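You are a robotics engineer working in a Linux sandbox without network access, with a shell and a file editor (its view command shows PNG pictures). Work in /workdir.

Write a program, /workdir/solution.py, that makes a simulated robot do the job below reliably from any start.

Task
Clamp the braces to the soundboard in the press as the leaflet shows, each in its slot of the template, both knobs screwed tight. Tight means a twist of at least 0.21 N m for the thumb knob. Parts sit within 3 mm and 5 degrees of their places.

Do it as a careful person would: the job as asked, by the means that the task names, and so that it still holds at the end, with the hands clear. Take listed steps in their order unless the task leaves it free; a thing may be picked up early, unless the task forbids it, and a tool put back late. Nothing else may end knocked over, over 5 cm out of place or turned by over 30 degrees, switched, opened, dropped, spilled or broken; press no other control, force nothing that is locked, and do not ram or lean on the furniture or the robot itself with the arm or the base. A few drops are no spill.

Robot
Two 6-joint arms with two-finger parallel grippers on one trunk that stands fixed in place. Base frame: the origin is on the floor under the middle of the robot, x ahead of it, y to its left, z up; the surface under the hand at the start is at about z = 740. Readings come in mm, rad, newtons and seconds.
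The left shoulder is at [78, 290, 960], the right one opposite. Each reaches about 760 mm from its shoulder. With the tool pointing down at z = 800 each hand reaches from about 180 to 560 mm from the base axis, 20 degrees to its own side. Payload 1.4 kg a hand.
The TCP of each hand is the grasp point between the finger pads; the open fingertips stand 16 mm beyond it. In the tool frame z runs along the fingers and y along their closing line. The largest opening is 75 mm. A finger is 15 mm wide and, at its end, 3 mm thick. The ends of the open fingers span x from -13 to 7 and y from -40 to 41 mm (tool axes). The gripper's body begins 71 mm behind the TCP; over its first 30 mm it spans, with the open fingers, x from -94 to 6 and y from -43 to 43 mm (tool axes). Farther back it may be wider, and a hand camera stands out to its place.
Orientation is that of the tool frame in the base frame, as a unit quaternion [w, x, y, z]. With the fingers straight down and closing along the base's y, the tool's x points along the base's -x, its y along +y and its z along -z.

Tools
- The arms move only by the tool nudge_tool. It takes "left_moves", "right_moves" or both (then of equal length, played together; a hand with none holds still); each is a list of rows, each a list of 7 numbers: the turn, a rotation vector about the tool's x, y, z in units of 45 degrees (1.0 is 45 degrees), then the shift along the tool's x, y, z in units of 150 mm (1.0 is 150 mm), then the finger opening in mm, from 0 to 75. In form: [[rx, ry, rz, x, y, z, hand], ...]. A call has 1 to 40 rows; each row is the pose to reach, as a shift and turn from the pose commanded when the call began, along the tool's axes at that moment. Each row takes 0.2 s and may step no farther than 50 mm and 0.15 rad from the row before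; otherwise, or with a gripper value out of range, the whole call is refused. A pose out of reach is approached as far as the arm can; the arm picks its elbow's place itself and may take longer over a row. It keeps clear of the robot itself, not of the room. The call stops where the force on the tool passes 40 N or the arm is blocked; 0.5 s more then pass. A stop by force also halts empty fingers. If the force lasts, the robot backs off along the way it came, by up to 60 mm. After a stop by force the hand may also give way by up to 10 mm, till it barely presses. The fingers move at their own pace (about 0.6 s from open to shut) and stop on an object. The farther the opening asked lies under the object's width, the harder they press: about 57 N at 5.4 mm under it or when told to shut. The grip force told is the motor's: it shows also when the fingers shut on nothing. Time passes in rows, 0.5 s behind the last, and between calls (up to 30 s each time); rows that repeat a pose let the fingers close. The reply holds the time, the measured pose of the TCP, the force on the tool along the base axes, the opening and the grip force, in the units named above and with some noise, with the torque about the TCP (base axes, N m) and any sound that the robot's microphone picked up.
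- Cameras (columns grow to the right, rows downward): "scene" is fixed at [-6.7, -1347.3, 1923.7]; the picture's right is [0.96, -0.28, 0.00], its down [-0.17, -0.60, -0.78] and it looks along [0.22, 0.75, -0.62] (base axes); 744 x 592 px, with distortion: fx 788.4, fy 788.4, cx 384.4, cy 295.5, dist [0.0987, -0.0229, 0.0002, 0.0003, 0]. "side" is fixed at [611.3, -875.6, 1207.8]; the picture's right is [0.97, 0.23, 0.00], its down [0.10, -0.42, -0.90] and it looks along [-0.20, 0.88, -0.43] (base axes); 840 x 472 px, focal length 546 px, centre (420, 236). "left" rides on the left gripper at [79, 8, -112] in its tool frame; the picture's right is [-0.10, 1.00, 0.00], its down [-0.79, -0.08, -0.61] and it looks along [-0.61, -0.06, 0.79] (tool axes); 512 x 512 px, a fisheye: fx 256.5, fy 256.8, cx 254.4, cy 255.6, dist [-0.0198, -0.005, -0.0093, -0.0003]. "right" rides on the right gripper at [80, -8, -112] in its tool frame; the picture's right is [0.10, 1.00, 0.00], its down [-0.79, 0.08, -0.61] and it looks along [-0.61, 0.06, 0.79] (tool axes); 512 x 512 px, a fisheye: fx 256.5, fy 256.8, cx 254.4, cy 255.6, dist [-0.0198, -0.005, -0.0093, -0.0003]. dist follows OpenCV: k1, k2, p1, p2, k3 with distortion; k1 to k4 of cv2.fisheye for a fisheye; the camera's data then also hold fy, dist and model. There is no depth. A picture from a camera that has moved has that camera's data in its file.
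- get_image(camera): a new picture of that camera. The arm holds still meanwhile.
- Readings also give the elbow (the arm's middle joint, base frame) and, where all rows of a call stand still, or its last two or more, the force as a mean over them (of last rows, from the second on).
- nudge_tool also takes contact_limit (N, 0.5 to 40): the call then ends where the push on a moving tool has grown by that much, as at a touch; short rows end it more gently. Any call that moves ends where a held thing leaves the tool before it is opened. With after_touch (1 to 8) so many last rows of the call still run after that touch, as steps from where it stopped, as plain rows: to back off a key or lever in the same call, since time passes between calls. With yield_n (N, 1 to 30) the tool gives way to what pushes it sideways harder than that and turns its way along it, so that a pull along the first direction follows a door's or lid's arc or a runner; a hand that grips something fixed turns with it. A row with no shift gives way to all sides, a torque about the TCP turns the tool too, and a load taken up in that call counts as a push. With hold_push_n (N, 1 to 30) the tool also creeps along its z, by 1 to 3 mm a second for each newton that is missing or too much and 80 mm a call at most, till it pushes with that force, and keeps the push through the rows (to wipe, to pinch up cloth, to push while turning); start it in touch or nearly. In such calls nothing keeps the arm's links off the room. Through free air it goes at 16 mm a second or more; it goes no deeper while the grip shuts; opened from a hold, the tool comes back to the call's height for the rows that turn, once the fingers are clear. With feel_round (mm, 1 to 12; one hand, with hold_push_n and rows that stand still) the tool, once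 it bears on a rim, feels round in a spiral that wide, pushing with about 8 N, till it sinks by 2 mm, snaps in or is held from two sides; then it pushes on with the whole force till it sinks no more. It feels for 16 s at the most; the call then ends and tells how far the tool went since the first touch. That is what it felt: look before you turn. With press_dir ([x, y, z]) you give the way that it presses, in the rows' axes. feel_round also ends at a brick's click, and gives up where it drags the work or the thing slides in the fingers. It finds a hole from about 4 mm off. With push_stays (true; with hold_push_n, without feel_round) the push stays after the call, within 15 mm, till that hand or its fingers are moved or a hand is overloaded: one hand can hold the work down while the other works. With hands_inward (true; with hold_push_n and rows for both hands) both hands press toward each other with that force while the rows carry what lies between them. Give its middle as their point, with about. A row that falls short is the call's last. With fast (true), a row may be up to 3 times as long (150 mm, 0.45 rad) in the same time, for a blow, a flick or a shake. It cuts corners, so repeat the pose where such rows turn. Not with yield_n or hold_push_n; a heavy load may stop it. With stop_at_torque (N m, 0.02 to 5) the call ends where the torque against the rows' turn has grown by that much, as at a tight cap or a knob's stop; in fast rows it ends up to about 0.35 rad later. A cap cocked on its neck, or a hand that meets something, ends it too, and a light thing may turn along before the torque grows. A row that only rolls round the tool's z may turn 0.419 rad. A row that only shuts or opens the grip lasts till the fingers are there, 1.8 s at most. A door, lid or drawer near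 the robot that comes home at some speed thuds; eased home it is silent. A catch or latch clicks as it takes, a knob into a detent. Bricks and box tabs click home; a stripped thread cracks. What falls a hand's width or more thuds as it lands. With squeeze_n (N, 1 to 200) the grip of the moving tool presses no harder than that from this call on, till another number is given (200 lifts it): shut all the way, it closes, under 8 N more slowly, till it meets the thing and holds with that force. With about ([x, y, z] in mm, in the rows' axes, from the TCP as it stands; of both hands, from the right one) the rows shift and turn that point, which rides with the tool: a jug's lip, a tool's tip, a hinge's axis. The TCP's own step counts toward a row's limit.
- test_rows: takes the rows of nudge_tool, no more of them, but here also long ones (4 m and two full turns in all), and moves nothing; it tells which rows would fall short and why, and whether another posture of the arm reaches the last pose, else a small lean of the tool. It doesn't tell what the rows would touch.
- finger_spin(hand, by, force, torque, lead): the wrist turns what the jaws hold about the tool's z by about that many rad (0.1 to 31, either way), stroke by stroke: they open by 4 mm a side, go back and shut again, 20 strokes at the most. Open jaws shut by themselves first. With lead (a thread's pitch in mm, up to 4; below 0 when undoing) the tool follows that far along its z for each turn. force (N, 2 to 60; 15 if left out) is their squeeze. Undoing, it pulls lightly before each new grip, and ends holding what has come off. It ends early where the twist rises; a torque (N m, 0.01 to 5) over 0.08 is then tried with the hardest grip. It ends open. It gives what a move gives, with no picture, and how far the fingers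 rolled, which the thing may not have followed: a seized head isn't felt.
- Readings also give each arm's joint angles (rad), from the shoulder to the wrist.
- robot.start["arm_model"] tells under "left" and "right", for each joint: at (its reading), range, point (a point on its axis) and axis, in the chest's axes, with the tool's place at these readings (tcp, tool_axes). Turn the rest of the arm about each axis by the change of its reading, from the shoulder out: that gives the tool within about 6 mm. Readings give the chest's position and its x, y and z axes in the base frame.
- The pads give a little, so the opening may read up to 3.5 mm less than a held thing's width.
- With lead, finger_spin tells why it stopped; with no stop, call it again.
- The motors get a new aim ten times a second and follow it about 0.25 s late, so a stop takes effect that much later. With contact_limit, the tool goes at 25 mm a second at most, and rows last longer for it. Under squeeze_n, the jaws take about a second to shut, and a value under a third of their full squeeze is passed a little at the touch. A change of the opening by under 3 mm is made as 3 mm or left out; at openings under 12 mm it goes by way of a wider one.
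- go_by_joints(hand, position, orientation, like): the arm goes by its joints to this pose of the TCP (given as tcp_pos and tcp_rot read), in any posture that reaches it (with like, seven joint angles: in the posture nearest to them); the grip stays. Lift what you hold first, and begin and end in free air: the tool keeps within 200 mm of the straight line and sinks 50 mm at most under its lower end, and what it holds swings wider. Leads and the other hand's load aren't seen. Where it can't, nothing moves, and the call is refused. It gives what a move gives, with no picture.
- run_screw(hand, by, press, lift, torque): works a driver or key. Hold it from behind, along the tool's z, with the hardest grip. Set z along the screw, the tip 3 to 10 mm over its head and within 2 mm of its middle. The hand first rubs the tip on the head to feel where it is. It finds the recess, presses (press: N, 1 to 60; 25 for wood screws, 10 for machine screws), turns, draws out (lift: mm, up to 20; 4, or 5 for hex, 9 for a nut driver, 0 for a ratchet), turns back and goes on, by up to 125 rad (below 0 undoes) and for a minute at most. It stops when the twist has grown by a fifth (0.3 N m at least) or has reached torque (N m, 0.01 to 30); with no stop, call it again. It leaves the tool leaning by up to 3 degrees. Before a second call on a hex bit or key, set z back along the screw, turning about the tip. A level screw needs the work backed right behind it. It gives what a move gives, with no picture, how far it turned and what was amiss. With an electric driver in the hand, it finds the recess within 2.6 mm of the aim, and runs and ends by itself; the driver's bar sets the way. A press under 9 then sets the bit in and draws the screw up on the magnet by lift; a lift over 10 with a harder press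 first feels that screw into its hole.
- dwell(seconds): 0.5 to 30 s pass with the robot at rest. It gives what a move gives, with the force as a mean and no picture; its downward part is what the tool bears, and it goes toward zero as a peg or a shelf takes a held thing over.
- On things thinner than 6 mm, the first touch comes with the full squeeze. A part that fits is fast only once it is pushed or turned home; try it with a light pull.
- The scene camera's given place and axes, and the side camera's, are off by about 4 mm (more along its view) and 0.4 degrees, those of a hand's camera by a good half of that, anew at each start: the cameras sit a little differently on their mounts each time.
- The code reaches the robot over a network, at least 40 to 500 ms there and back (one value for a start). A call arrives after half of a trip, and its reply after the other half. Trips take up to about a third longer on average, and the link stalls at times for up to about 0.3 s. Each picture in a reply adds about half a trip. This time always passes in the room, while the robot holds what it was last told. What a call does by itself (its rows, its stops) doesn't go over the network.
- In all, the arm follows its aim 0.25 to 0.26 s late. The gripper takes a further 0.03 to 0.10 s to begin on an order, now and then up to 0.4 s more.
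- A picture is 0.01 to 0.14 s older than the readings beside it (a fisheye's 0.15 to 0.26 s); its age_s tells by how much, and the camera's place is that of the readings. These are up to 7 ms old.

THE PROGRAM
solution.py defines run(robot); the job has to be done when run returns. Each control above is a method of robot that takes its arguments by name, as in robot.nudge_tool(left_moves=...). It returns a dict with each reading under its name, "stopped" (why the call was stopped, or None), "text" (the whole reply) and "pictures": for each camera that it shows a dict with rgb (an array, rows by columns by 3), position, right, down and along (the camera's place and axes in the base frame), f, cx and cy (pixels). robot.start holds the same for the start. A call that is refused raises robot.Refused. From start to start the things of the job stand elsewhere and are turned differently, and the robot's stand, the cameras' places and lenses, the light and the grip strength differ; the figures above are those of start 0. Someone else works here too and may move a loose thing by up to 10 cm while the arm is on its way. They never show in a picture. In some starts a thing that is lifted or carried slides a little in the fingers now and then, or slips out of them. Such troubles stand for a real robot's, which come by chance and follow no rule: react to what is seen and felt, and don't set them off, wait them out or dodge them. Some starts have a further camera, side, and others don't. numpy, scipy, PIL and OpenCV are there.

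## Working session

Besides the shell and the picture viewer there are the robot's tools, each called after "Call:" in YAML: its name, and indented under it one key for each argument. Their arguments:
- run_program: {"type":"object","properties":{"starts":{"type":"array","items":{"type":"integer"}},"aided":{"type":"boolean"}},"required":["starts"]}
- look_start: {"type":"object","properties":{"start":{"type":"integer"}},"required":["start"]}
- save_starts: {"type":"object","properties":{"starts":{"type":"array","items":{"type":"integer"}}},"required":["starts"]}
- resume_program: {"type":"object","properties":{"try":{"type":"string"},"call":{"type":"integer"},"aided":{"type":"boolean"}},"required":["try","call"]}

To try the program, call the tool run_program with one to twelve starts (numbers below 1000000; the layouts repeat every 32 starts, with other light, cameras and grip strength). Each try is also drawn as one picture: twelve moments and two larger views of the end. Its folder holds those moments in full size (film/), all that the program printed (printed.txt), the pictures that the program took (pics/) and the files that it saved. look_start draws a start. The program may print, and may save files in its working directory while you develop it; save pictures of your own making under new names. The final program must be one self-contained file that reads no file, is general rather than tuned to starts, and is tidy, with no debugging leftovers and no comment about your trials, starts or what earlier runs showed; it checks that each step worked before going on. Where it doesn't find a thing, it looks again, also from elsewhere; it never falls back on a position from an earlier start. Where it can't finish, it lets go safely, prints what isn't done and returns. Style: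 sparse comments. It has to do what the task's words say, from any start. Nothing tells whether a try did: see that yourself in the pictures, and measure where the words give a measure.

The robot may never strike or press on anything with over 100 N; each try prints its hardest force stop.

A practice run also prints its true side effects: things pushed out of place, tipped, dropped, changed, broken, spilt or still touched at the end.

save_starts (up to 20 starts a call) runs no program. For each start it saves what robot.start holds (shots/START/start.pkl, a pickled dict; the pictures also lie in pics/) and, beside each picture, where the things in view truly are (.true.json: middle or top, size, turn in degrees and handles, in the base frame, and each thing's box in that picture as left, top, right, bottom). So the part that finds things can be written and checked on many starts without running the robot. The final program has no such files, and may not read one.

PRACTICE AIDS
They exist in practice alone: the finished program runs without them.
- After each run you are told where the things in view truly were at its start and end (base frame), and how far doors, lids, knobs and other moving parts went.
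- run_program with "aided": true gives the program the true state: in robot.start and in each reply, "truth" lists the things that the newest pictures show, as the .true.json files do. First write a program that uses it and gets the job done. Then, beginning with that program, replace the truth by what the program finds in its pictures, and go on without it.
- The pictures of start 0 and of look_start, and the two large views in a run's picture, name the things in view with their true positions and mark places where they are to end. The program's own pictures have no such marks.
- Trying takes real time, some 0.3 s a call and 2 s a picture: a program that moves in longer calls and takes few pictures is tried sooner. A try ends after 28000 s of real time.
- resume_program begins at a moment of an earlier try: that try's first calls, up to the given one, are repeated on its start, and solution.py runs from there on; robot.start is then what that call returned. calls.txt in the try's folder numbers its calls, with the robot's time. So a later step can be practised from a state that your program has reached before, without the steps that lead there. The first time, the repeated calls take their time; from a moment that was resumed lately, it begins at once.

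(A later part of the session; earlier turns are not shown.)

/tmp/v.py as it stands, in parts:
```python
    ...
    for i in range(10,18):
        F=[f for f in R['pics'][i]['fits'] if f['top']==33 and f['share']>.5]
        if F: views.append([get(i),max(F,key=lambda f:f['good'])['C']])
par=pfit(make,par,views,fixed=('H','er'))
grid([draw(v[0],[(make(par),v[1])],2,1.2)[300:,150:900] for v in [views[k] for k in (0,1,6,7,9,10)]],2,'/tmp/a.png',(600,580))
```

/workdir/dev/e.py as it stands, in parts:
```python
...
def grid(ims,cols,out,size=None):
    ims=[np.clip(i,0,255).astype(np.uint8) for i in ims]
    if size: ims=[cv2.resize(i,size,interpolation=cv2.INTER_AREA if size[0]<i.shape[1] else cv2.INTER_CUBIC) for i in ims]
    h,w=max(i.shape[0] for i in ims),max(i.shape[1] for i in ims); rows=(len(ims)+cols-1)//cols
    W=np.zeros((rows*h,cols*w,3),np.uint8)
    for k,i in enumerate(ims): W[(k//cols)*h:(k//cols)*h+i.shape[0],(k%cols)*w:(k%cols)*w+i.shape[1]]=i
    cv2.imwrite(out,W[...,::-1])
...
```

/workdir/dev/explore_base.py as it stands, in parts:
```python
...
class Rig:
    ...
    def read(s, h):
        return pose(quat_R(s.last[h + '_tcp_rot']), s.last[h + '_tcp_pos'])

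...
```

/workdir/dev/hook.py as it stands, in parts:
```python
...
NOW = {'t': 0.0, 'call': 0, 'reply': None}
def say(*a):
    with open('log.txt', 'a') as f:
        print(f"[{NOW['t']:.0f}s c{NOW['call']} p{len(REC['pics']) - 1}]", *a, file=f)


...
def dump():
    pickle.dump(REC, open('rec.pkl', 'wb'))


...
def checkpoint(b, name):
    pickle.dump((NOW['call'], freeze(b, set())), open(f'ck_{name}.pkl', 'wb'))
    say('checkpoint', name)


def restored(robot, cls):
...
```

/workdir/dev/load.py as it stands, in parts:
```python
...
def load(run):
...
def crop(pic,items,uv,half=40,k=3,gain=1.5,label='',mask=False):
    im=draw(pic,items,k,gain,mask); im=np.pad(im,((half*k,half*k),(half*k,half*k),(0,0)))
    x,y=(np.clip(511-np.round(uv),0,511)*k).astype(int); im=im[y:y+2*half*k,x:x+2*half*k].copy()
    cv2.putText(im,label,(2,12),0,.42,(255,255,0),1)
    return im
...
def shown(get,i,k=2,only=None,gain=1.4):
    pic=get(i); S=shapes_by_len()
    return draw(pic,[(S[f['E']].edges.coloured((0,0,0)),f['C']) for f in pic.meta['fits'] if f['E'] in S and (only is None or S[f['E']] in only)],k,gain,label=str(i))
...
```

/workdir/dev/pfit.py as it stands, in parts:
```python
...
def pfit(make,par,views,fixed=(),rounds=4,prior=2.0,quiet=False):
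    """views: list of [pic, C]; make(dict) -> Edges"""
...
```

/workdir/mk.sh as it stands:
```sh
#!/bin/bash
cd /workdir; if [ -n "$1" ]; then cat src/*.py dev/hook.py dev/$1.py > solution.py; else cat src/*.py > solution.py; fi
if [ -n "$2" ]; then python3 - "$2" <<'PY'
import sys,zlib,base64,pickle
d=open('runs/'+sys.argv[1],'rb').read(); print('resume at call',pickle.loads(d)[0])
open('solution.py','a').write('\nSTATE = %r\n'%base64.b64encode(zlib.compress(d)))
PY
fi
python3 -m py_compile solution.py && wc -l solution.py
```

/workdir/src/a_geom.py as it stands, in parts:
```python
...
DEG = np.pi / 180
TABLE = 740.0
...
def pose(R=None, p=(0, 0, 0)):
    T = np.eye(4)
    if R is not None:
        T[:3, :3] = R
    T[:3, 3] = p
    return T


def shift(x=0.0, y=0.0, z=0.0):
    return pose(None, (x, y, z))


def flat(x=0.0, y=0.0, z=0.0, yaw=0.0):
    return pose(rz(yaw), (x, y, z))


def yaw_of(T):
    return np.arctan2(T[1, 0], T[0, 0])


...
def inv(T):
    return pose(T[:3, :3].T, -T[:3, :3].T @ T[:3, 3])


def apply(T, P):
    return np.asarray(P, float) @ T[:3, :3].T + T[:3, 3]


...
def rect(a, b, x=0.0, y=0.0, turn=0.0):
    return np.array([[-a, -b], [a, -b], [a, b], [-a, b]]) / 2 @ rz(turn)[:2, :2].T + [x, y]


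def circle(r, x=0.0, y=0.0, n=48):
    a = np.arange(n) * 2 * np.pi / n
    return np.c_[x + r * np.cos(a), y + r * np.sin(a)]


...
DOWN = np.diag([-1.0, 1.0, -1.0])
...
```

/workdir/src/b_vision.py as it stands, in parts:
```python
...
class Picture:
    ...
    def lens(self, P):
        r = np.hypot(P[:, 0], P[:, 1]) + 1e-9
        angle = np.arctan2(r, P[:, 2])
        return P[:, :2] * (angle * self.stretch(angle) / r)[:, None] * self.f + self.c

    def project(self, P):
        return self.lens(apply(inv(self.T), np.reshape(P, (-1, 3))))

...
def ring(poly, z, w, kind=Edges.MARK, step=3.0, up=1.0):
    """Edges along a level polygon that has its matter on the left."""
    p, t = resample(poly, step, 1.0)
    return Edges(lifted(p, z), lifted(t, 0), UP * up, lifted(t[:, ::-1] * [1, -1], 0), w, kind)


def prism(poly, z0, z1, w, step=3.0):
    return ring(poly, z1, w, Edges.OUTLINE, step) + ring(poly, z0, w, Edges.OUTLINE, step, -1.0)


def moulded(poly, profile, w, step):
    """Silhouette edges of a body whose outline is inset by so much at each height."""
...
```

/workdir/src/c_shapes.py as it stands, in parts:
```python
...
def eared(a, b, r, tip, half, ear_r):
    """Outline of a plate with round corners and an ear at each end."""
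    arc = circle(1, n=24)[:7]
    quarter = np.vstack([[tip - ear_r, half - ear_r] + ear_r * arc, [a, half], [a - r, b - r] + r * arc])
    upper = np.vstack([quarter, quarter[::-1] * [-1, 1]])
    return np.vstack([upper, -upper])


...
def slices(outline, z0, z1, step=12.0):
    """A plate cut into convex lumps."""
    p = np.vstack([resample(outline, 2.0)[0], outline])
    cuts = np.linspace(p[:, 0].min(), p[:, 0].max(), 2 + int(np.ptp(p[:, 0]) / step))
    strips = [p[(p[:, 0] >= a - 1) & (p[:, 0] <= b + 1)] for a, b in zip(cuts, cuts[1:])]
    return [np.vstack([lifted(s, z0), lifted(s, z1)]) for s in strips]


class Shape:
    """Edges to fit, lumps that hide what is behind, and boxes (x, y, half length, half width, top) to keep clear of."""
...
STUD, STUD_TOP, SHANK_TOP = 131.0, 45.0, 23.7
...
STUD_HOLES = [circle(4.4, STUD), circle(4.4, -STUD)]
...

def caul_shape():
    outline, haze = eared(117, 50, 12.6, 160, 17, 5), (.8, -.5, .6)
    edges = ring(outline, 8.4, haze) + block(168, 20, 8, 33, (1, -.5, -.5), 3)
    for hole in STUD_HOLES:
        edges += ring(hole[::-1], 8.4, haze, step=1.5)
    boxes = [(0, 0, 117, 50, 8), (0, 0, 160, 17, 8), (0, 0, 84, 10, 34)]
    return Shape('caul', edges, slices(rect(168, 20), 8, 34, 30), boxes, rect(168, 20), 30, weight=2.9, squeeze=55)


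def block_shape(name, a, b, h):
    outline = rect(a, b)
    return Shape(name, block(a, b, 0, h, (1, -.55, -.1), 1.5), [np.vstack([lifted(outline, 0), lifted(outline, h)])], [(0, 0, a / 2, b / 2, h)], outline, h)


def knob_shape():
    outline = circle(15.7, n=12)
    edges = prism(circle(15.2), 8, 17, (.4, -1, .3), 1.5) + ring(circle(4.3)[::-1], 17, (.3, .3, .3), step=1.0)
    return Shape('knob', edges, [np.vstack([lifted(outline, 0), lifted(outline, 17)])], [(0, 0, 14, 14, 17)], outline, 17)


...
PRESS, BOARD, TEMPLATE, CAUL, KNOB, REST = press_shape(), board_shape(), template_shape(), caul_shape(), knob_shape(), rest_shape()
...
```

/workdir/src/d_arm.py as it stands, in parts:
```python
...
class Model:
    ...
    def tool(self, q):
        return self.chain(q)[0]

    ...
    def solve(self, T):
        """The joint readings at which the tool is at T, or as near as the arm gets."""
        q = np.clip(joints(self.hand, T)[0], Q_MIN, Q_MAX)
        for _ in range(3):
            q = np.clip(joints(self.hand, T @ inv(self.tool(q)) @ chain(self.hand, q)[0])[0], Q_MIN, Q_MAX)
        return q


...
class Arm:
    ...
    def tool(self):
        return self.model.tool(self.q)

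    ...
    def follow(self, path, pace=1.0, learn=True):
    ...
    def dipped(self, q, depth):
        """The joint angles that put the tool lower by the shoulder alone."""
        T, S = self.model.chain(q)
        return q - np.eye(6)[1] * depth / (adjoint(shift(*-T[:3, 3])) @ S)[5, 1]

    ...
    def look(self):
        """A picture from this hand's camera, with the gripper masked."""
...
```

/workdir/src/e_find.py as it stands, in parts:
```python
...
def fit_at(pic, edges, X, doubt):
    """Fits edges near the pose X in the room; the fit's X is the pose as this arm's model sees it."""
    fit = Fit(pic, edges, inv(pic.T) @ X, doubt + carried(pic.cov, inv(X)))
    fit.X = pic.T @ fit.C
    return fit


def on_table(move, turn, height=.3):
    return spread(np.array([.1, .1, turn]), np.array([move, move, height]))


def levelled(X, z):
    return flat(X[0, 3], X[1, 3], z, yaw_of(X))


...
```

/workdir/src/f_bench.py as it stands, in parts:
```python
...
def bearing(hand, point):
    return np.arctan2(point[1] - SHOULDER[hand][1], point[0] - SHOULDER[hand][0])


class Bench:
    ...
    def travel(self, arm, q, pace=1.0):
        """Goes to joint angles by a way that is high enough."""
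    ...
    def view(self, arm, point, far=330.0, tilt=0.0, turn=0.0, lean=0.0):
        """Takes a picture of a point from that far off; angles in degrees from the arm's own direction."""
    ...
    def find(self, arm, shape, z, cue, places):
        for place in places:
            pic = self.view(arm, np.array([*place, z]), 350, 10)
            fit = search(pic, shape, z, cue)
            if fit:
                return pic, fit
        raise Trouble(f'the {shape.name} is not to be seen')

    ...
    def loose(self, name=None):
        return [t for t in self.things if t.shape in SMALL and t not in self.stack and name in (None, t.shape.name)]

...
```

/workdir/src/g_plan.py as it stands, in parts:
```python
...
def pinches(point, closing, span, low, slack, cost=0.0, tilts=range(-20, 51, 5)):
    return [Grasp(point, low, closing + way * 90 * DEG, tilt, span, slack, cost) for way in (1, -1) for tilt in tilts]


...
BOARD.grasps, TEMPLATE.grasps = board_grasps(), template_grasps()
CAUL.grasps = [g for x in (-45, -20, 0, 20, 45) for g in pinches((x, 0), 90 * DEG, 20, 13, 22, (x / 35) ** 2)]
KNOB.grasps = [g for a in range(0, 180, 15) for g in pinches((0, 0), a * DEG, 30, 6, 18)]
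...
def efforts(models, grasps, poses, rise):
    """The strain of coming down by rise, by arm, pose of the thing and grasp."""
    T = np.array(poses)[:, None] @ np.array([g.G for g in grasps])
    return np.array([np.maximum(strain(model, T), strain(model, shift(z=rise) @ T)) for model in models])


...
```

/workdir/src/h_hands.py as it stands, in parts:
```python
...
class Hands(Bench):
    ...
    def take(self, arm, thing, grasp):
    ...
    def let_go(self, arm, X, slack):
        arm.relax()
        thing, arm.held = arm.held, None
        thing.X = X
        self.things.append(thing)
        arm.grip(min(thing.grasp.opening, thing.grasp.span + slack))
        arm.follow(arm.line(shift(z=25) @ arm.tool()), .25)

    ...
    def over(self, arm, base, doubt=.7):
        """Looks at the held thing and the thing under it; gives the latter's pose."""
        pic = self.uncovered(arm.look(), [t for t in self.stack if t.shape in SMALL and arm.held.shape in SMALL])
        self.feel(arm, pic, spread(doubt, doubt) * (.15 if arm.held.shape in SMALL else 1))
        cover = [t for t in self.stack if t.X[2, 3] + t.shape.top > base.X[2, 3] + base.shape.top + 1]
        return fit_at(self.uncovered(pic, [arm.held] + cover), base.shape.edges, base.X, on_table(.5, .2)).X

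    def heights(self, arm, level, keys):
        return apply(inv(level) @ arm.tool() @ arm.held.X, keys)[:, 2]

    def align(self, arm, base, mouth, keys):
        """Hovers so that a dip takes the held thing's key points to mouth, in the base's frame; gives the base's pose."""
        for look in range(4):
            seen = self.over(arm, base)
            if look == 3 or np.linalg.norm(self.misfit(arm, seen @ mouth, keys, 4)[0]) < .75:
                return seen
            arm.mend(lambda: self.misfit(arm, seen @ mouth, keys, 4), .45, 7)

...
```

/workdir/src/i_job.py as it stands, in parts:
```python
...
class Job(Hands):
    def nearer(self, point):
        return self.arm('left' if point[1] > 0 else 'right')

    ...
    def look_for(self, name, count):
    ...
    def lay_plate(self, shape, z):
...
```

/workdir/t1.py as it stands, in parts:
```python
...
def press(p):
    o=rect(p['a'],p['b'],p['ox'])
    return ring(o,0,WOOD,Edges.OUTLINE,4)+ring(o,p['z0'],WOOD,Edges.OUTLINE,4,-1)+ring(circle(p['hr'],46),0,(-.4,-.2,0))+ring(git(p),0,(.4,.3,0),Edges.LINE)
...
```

View /tmp/a.png

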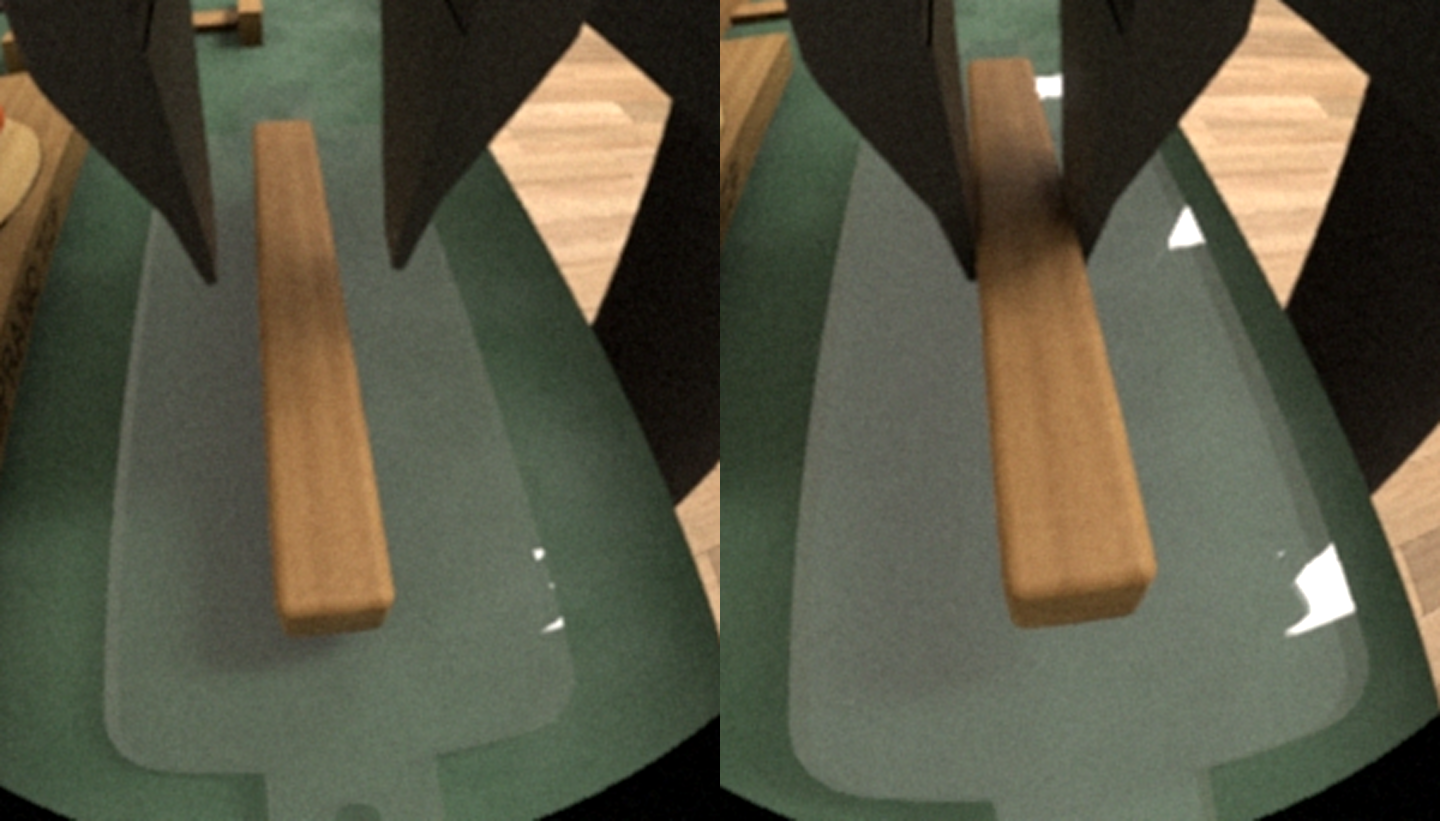

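```bash
cd /workdir && sed -i "s/f\['top'\]==33/f['E']==len(CAUL.edges.P)/; s/(0,1,6,7,9,10)/(0,6,7,9)/" /tmp/v.py && python3 /tmp/v.py
```

```text
rms 0.334 shares [0.98 0.81 0.87 0.86 0.87 0.85 0.83 0.91 0.81 0.9  0.91]
a=117.37(0.14) b=49.98(0.07) r=12.20(0.12) tip=160.57(0.22) half=16.95(0.04) z0=3.54(0.49) z1=10.05(0.38) L=171.19(0.26) W=21.89(0.07) hz=13.30(0.44) c=3.20(0.54) hr=4.00(0.11)
```

View /tmp/a.png

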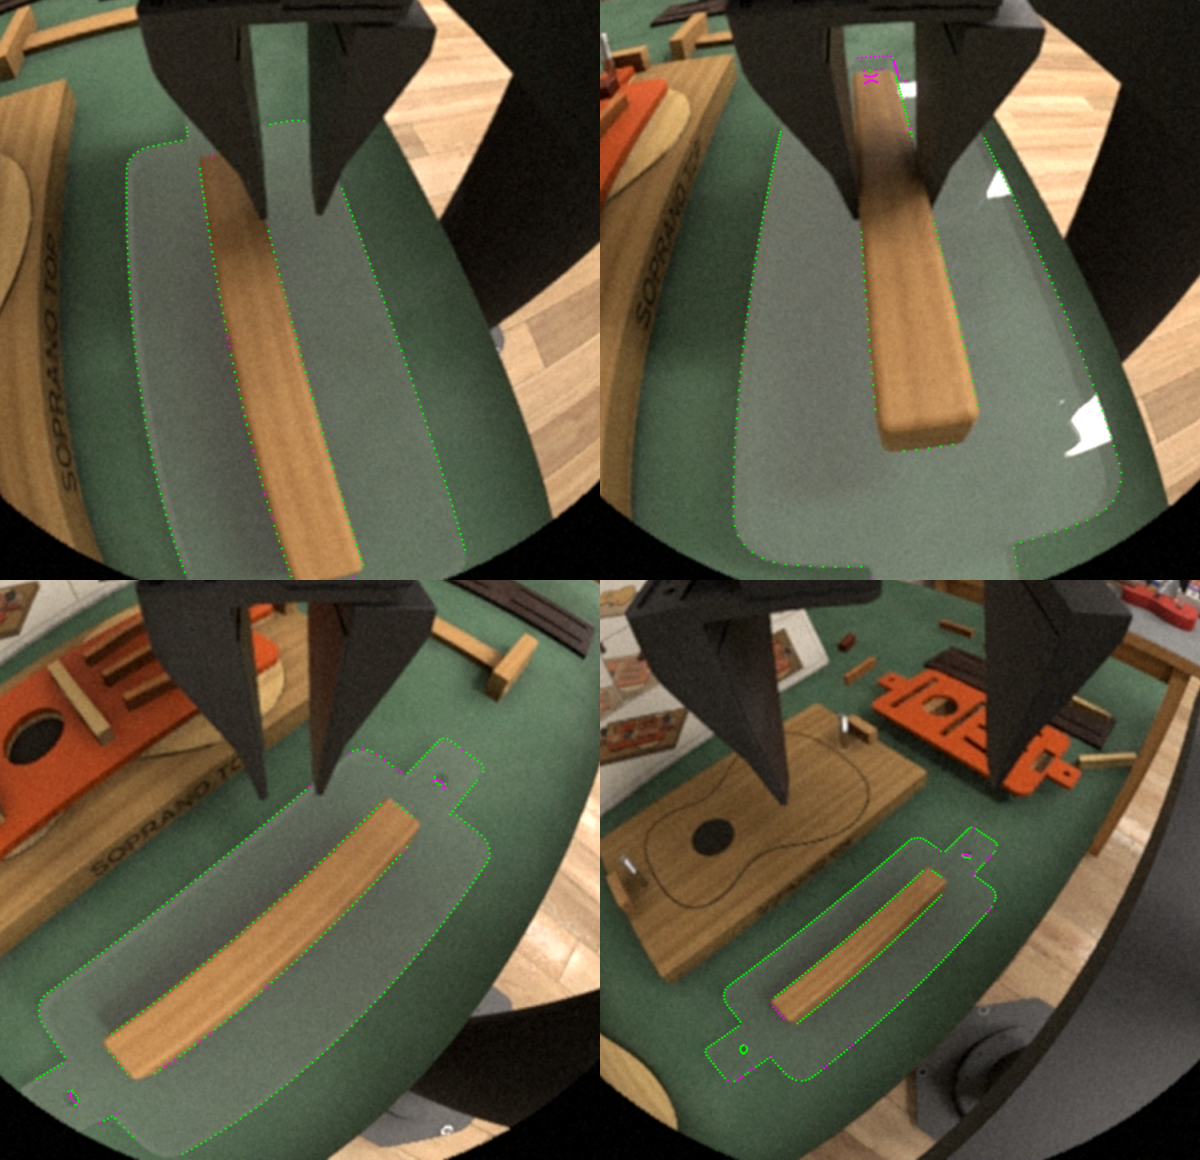

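```bash
cd /workdir && sed -i "s/fixed=('H','er')/fixed=('z0','er','c')/; s/z0=0,/z0=.5,/; s/c=1.7/c=2.0/" /tmp/v.py && python3 /tmp/v.py
```

```text
rms 0.327 shares [0.98 0.81 0.87 0.88 0.87 0.86 0.83 0.92 0.81 0.89 0.9 ]
a=117.35(0.14) b=49.97(0.07) r=12.20(0.12) tip=160.60(0.23) half=16.96(0.04) z1=6.99(0.37) L=171.18(0.26) W=21.80(0.04) hz=10.29(0.40) H=30.10(0.35) hr=4.02(0.11)
```

```bash
cd /workdir && echo 'print([(v[0].T@v[1])[2,3].round(1) for v in views])' >> /tmp/v.py && python3 /tmp/v.py
```

```text
rms 0.328 shares [0.98 0.81 0.87 0.87 0.87 0.86 0.83 0.92 0.8  0.89 0.9 ]
a=117.34(0.14) b=49.97(0.07) r=12.20(0.12) tip=160.59(0.22) half=16.95(0.04) z1=7.07(0.37) L=171.16(0.26) W=21.80(0.04) hz=10.36(0.40) H=30.20(0.35) hr=4.03(0.11)
[np.float64(742.3), np.float64(742.0), np.float64(741.6), np.float64(741.8), np.float64(746.0), np.float64(752.0), np.float64(759.1), np.float64(742.0), np.float64(741.8), np.float64(739.8), np.float64(742.1)]
```

```bash
cd /workdir && python3 - <<'E'
s=open('src/c_shapes.py').read()
i=s.index('def caul_shape'); j=s.index('def block_shape')
s=s[:i]+'''def caul_shape():
    handle, haze = rect(171, 21.8), (.8, -.5, .6)
    edges = prism(eared(117.3, 50, 12.2, 160.4, 17, 5), 2.2, 8.8, haze) + moulded(handle, [(0, 12.2), (0, 30.2), (2, 32.2)], (1, -.5, -.5), 2)
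    for hole in STUD_HOLES:
        edges += ring(hole[::-1], 9, haze, step=1.5)
    boxes = [(0, 0, 117, 50, 10), (0, 0, 160, 17, 10), (0, 0, 86, 11, 34)]
    return Shape('caul', edges, slices(handle, 10, 34, 30), boxes, handle, 30, weight=3.0, squeeze=55)


'''+s[j:]
open('src/c_shapes.py','w').write(s)
s=open('src/g_plan.py').read()
s=s.replace("pinches((x, 0), 90 * DEG, 20, 13, 22,","pinches((x, 0), 90 * DEG, 22, 14, 20,")
open('src/g_plan.py','w').write(s)
E
cat > dev/x5.py <<'E'


def run(robot):
    b, fresh = restored(robot, Job)
    try:
        for k in range(3):
            try:
                b.lay_plate(CAUL, 18)
                break
            except Trouble as e:
                say(e)
                arm = b.arms[b.busy]
                if arm.width > 10:
                    raise
                thing, arm.held = arm.held, None
                pic, fit = b.find(arm, CAUL, TABLE, wooden, [arm.tool()[:2, 3]])
                thing.X = levelled(fit.X, TABLE)
                b.things.append(thing)
        checkpoint(b, 'caul')
        arm = b.arm('left')
        arm.opening = 75
        for far, tilt in ((200, 0), (150, 40)):
            b.view(arm, (b.press.X @ shift(STUD, 0, 30))[:3, 3], far, tilt)
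        b.look_for(KNOB.name, 2)
        for t in b.loose(KNOB.name):
            for far, tilt in ((150, 0), (150, 45)):
                b.view(b.nearer(t.X[:3, 3]), t.X[:3, 3], far, tilt)
        checkpoint(b, 'knobs')
    except Exception:
        say(traceback.format_exc()[-500:])
    finally:
        dump()
E
./mk.sh x5 014_start0/ck_tai0.pkl
```

```text
resume at call 362
1634 solution.py
```

Call:
resume_program:
  try: "014_start0"
  call: 362

```text
start 0: the program ran to its end; ended at 745 s after 53 calls; force stops 0; side effects: none; picture: runs/017_start0/film.png
truly, at the start (base frame, mm): spruce soundboard middle [378.0, 399.0, 765.0], turned 180.0 degrees; orange template middle [404.0, -168.0, 767.0], turned 180.0 degrees; cross brace middle [244.0, -252.0, 748.0], turned 46.0 degrees; cross brace middle [316.0, -332.0, 752.0], turned 2.0 degrees; tail block middle [695.0, -229.0, 748.0], turned -65.0 degrees; fan brace middle [594.0, -402.0, 748.0], turned -176.0 degrees; fan brace middle [488.0, -389.0, 748.0], turned -176.0 degrees; fan brace middle [611.0, -182.0, 748.0], turned 98.0 degrees; clear caul middle [306.0, 104.0, 757.0], turned -91.0 degrees; thumb knob middle [599.0, 425.0, 748.0], turned -78.0 degrees; thumb knob middle [520.0, 573.0, 748.0], turned 87.0 degrees; press base middle [485.0, 90.0, 774.0], turned -90.0 degrees; brace holder middle [410.0, -309.0, 743.0], turned -88.0 degrees; soundboard rest middle [363.0, 399.0, 752.0], turned -90.0 degrees; template rest middle [389.0, -168.0, 752.0], turned -90.0 degrees
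truly, at the end (base frame, mm): spruce soundboard middle [485.0, 90.0, 765.0], turned -90.0 degrees; orange template middle [486.0, 89.0, 770.0], turned -90.0 degrees; cross brace middle [485.0, 178.0, 774.0], turned 180.0 degrees; cross brace middle [486.0, 99.0, 774.0], turned -180.0 degrees; tail block middle [486.0, -11.0, 774.0], turned 0.0 degrees; fan brace middle [485.0, 44.0, 774.0], turned -90.0 degrees; fan brace middle [519.0, 45.0, 774.0], turned 97.0 degrees; clear caul middle [485.0, 90.0, 799.0], turned -90.0 degrees; thumb knob middle [599.0, 425.0, 748.0], turned -78.0 degrees; thumb knob middle [520.0, 573.0, 748.0], turned 87.0 degrees; soundboard rest middle [363.0, 399.0, 752.0], turned -90.0 degrees; tape measure middle [810.0, 610.0, 773.0], turned -140.0 degrees; brace holder middle [410.0, -309.0, 743.0], turned -88.0 degrees; template rest middle [389.0, -168.0, 752.0], turned -90.0 degrees
```

```bash
cd /workdir && cut -c1-250 runs/017_start0/log.txt | tail -50; python3 - <<'E'
exec(open('/workdir/dev/load.py').read())
R,get=load('017_start0'); n=len(R['pics'])
grid([shown(get,i,1,gain=1.1) for i in range(n)][:20],5,'/tmp/a.png',(360,360))
E
```

```text
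[682s c373 p1] took caul left tilt 15 [ 0.    0.   17.23] span 22 width 21.8 calls 10
[688s c377 p2]    mend 2 [-0.29 -0.11 -0.13 -0.01 -0.15  0.  ]
[699s c385 p3]    mend 7 [0.21 0.44 0.19 0.08 0.   0.  ]
[699s c386 p4]    keys [0.32 0.07 2.46 0.32 0.49 2.38] shares [0.89, 0.99]
[701s c388 p5]    keys [-0.47 -0.61 -8.63 -0.47 -0.82 -7.06] shares [0.85, 0.99]
[704s c390 p6]    keys [ 1.19  0.21 26.25  1.26  0.28 20.49] shares [0.82, 0.99]
[712s c392 p7]    keys [-0.22 -0.45 19.35 -0.22  0.53 19.59] shares [0.82, 1.0]
[717s c395 p7] checkpoint caul
[726s c401 p10] scan [330 250] ['knob17@594,430 0.54']
[728s c403 p11] scan [500 250] ['knob17@596,430 0.65', 'knob17@515,579 0.56']
[730s c405 p12] scan [670 250] ['knob17@596,432 0.67']
[733s c407 p13] scan [670 500] ['knob17@596,431 0.68', 'knob17@515,580 0.65']
[744s c415 p17] checkpoint knobs
```

View /tmp/a.png

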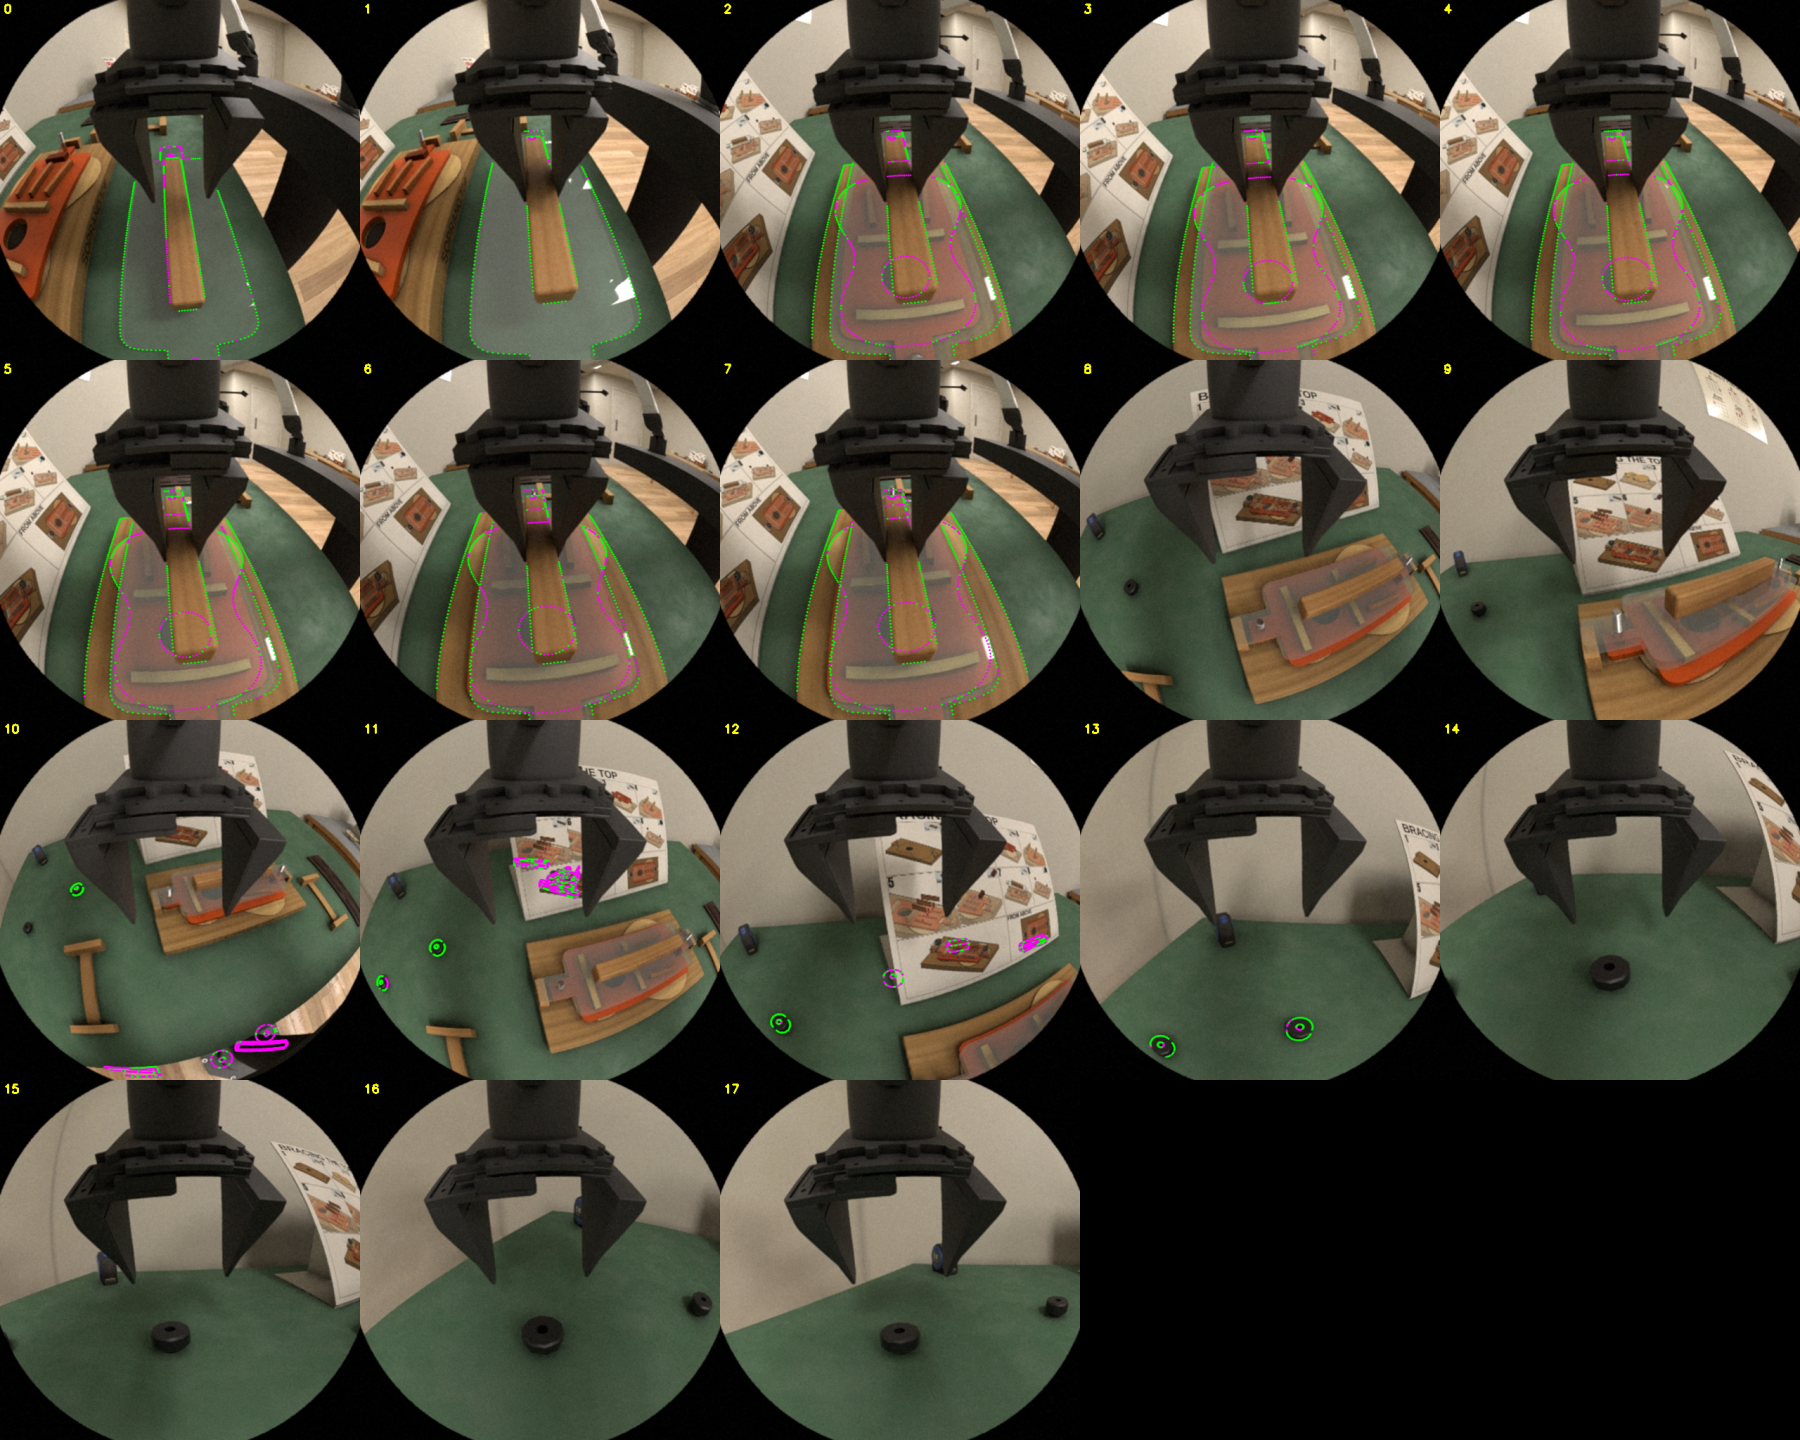

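```bash
cd /workdir && cat > /tmp/v.py <<'E'
exec(open('/workdir/dev/load.py').read())
R,get=load('017_start0'); out=[]
for i,p in ((14,(596,431,748)),(15,(596,431,748)),(16,(515,580,748)),(17,(515,580,748)),(8,(484,222,795)),(9,(484,222,795))):
    pic=get(i); out.append(crop(pic,[],pic.project(np.array(p))[0],38,6,3.5 if i>10 else 1.3,str(i)))
grid(out,3,'/tmp/a.png')
E
python3 /tmp/v.py
```

```text
(no output)
```

View /tmp/a.png

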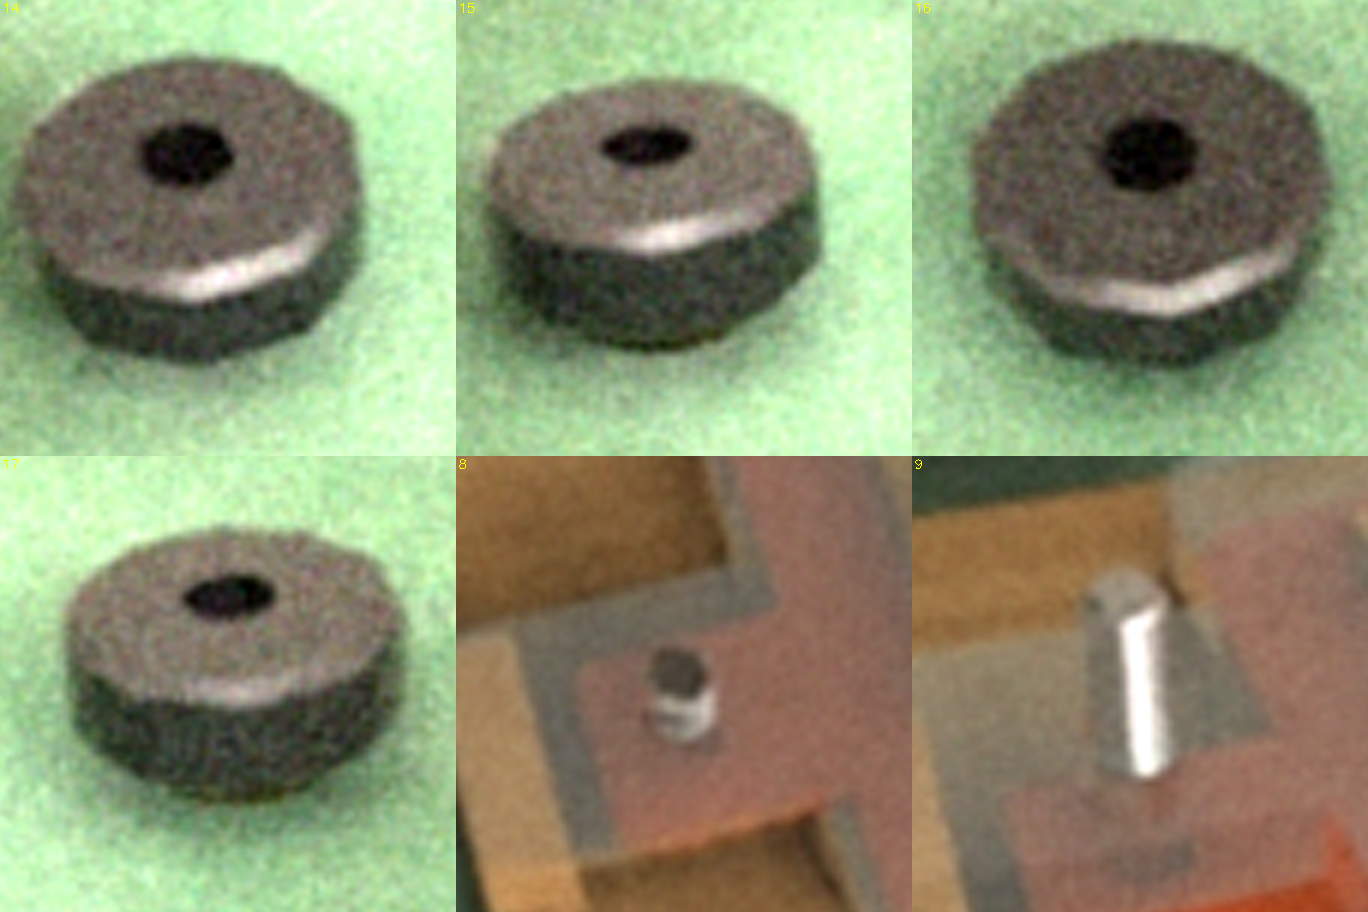

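```bash
cd /workdir && cat > /tmp/v.py <<'E'
exec(open('/workdir/dev/pfit.py').read())
def make(p):
    w=(.4,-1,.3)
    e=moulded(circle(p['R']),[(0,p['z0']),(0,p['z1']),(p['c'],17)],w,1.5)
    e+=ring(circle(p['hr'])[::-1],17,(.33,.33,.33),step=1.0)
    return e
par=dict(R=15.4,z0=5,z1=15,c=2,hr=4.3)
views=[]
R,get=load('017_start0')
for i,p in ((14,(596,431,740)),(15,(596,431,740)),(16,(515,580,740)),(17,(515,580,740)),(13,(596,431,740))):
    pic=get(i); f=fit_at(pic,make(par),flat(*p),on_table(2,1,1)); print(f.X[:3,3],f.share); views.append([pic,f.C])
par=pfit(make,par,views,rounds=3)
print([(v[0].T@v[1])[2,3].round(1) for v in views])
grid([crop(v[0],[(make(par),v[1])],v[0].lens(apply(v[1],[[0,0,8]]))[0],38,6,3.) for v in views],3,'/tmp/a.png')
E
python3 /tmp/v.py
```

```text
[596.95 434.58 740.09] 0.8461538461538461
[595.67 433.87 740.45] 0.7362637362637363
[516.06 579.75 741.06] 0.8681318681318682
[517.35 580.76 739.86] 0.7692307692307693
[597.17 431.26 739.17] 0.9340659340659341
rms 0.375 shares [0.91 0.72 0.91 0.9  0.96]
R=15.38(0.42) z0=5.73(0.34) z1=15.27(0.22) c=1.50(0.20) hr=4.22(0.12)
[np.float64(739.9), np.float64(740.4), np.float64(741.3), np.float64(739.6), np.float64(738.7)]
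```

View /tmp/a.png

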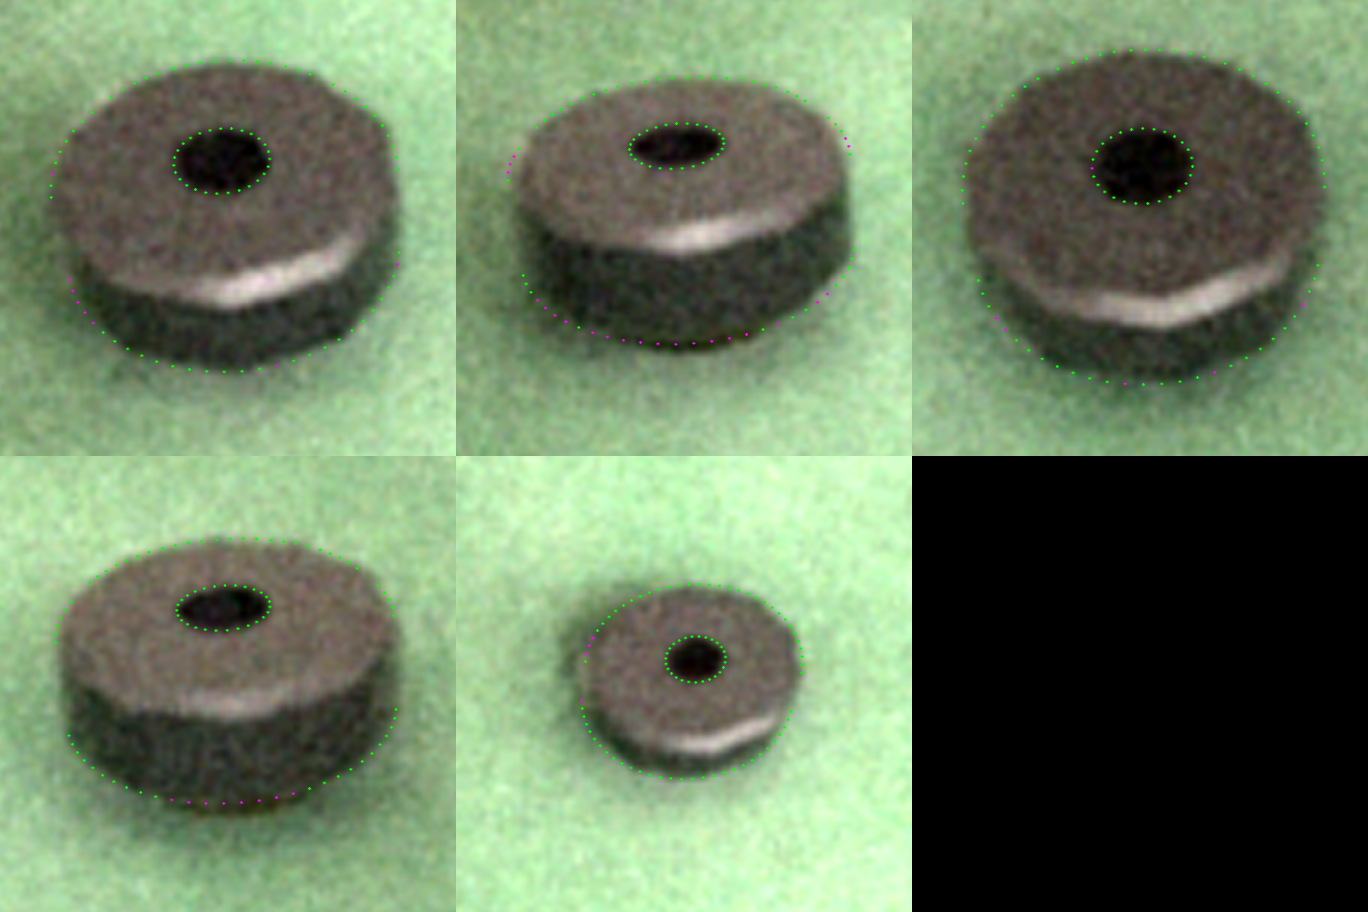

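```bash
cd /workdir && python3 - <<'E'
s=open('src/c_shapes.py').read()
s=s.replace("edges = prism(circle(15.2), 8, 17, (.4, -1, .3), 1.5) + ring(circle(4.3)[::-1], 17, (.3, .3, .3), step=1.0)",
"edges = moulded(circle(15.2), [(0, 5.5), (0, 15.3), (1.5, 17)], (.4, -1, .3), 1.5) + ring(circle(4.2)[::-1], 17, (.3, .3, .3), step=1.0)")
open('src/c_shapes.py','w').write(s)
E
cat > dev/x6.py <<'E'


def knob_truth():
    return [(t['centre'], t['yaw'], t['tilt'], {k: v for k, v in t.items() if k not in ('name', 'centre', 'yaw', 'tilt', 'size', 'box', 'foot_top_z')}) for t in NOW.get('truth') or [] if 'knob' in t['name'] and t['centre'][2] > 760]


def run(robot):
    b, fresh = restored(robot, Job)
    try:
        thing = min(b.loose(KNOB.name), key=lambda t: t.X[1, 3])
        stud = shift(*apply(b.press.X, (STUD, 0, STUD_TOP)))
        arm = b.arm('left')
        grasps = [g for g in KNOB.grasps if g.tilt == 20]
        h = bearing('left', stud[:3, 3]) + 50 * DEG
        g = min(grasps, key=lambda g: efforts([arm.model], [g], [thing.X], 25)[0, 0, 0] + .3 * abs(yaw_of(thing.X @ g.G @ pose(DOWN)) - bearing('left', thing.X[:3, 3])))
        b.take(arm, thing, g)
        mouth = inv(b.press.X) @ stud @ flat(yaw=h - yaw_of(g.G @ pose(DOWN)))
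        keys = np.array([(20, 0, 0), (-20, 0, 0)])
        b.travel(arm, arm.model.solve(b.press.X @ shift(z=9) @ mouth @ inv(thing.X)))
        press = b.align(arm, b.press, mouth, keys)
        say(knob_truth())
        arm.follow([arm.dipped(arm.q, b.heights(arm, press @ mouth, keys).mean() + 7)], .2, False)
        press = b.over(arm, b.press, 1.5)
        b.heights(arm, press @ mouth, keys)
        say(knob_truth())
        checkpoint(b, 'on')
        now = arm.tool() @ thing.X
        z = (inv(press @ mouth) @ now)[2, 3]
        for k in range(5):
            path = [arm.model.solve(press @ mouth @ flat(0, 0, z - 4, -a * DEG) @ inv(thing.X)) for a in np.linspace(20 * k, 20 * k + 20, 4)]
            arm.follow(path, .4, False)
            arm.look()
            say((inv(press @ mouth) @ arm.tool() @ thing.X)[:3, 3], yaw_of(inv(press @ mouth) @ arm.tool() @ thing.X) / DEG, knob_truth(), NOW['reply']['left_force'], NOW['reply']['left_ft_torque'])
        b.let_go(arm, arm.tool() @ thing.X, 12)
        arm.look()
        say(knob_truth())
        checkpoint(b, 'started')
    except Exception:
        say(traceback.format_exc()[-500:])
    finally:
        dump()
E
./mk.sh x6 017_start0/ck_knobs.pkl
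```

```text
resume at call 415
1643 solution.py
```

Call:
resume_program:
  try: "017_start0"
  call: 415
  aided: true

```text
start 0: the program ran to its end; ended at 806 s after 38 calls; force stops 0; side effects: none; picture: runs/018_start0/film.png
truly, at the start (base frame, mm): spruce soundboard middle [378.0, 399.0, 765.0], turned 180.0 degrees; orange template middle [404.0, -168.0, 767.0], turned 180.0 degrees; cross brace middle [244.0, -252.0, 748.0], turned 46.0 degrees; cross brace middle [316.0, -332.0, 752.0], turned 2.0 degrees; tail block middle [695.0, -229.0, 748.0], turned -65.0 degrees; fan brace middle [594.0, -402.0, 748.0], turned -176.0 degrees; fan brace middle [488.0, -389.0, 748.0], turned -176.0 degrees; fan brace middle [611.0, -182.0, 748.0], turned 98.0 degrees; clear caul middle [306.0, 104.0, 757.0], turned -91.0 degrees; thumb knob middle [599.0, 425.0, 748.0], turned -78.0 degrees; thumb knob middle [520.0, 573.0, 748.0], turned 87.0 degrees; press base middle [485.0, 90.0, 774.0], turned -90.0 degrees; brace holder middle [410.0, -309.0, 743.0], turned -88.0 degrees; soundboard rest middle [363.0, 399.0, 752.0], turned -90.0 degrees; template rest middle [389.0, -168.0, 752.0], turned -90.0 degrees
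truly, at the end (base frame, mm): spruce soundboard middle [485.0, 90.0, 765.0], turned -90.0 degrees; orange template middle [486.0, 89.0, 770.0], turned -90.0 degrees; cross brace middle [485.0, 178.0, 774.0], turned 180.0 degrees; cross brace middle [486.0, 99.0, 774.0], turned -180.0 degrees; tail block middle [486.0, -11.0, 774.0], turned 0.0 degrees; fan brace middle [451.0, 44.0, 774.0], turned -97.0 degrees; fan brace middle [485.0, 44.0, 774.0], turned -90.0 degrees; fan brace middle [519.0, 45.0, 774.0], turned 97.0 degrees; clear caul middle [485.0, 90.0, 799.0], turned -90.0 degrees; thumb knob middle [485.0, 221.0, 808.0], turned -147.0 degrees; thumb knob middle [520.0, 573.0, 748.0], turned 87.0 degrees; press base middle [485.0, 90.0, 774.0], turned -90.0 degrees; soundboard rest middle [363.0, 399.0, 752.0], turned -90.0 degrees; brace holder middle [410.0, -309.0, 743.0], turned -88.0 degrees; leaflet middle [752.0, 45.0, 873.0], turned -85.0 degrees; template rest middle [389.0, -168.0, 752.0], turned -90.0 degrees
```

```bash
cd /workdir && cut -c1-250 runs/018_start0/log.txt | tail -50; python3 - <<'E'
exec(open('/workdir/dev/load.py').read())
R,get=load('018_start0'); n=len(R['pics'])
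grid([shown(get,i,1,gain=1.3) for i in list(range(n))[:5]+[n-1]],3,'/tmp/a.png')
E
```

```text
[761s c425 p1] took knob left tilt 20 [0.   0.   9.59] span 30 width 30.0 calls 10
[775s c434 p2]    mend 7 [-0.28 -0.13  0.33 -0.08  0.    0.  ]
[777s c436 p3]    mend 1 [-0.1  -0.08 -0.14 -0.09  0.    0.  ]
[777s c437 p4] [([484.0, 218.0, 826.0], -47.0, 0, {})]
[777s c437 p4]    keys [-0.72  1.75  5.22 -0.72  1.96  5.82] shares [0.93, 0.9]
[779s c439 p5]    keys [ 0.23 -1.09 -3.03  0.23 -0.87 -2.77] shares [0.99, 0.91]
[779s c439 p5] [([481.0, 219.0, 817.0], -47.0, 1, {})]
[779s c439 p5] checkpoint on
[783s c441 p6] [-1.11  2.28 -2.93] -19.578254863190107 [([484.0, 219.0, 817.0], -67.0, 0, {})] [-1.5, 0.1, 0.2] [-0.02, -0.05, 0.02]
[787s c443 p7] [-1.83  2.31 -3.58] -39.58182369332492 [([484.0, 221.0, 817.0], -87.0, 0, {})] [-2.6, 0.2, -0.8] [0.01, -0.02, 0.04]
[792s c445 p8] [-1.15  2.98 -5.72] -59.60603920244371 [([485.0, 222.0, 814.0], -107.0, 0, {})] [1.1, 0.3, -0.3] [-0.05, -0.02, 0.02]
[796s c447 p9] [-0.8   2.75 -5.12] -79.73553788844002 [([485.0, 222.0, 815.0], -127.0, 1, {})] [-1.5, -0.9, -0.2] [0.0, -0.04, 0.05]
[800s c449 p10] [ 0.11  2.4  -4.75] -99.82471299908917 [([485.0, 222.0, 815.0], -147.0, 1, {})] [-1.2, -0.9, 0.2] [0.01, -0.05, 0.03]
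[805s c453 p11] [([485.0, 221.0, 808.0], -147.0, 0, {})]
[805s c453 p11] checkpoint started
```

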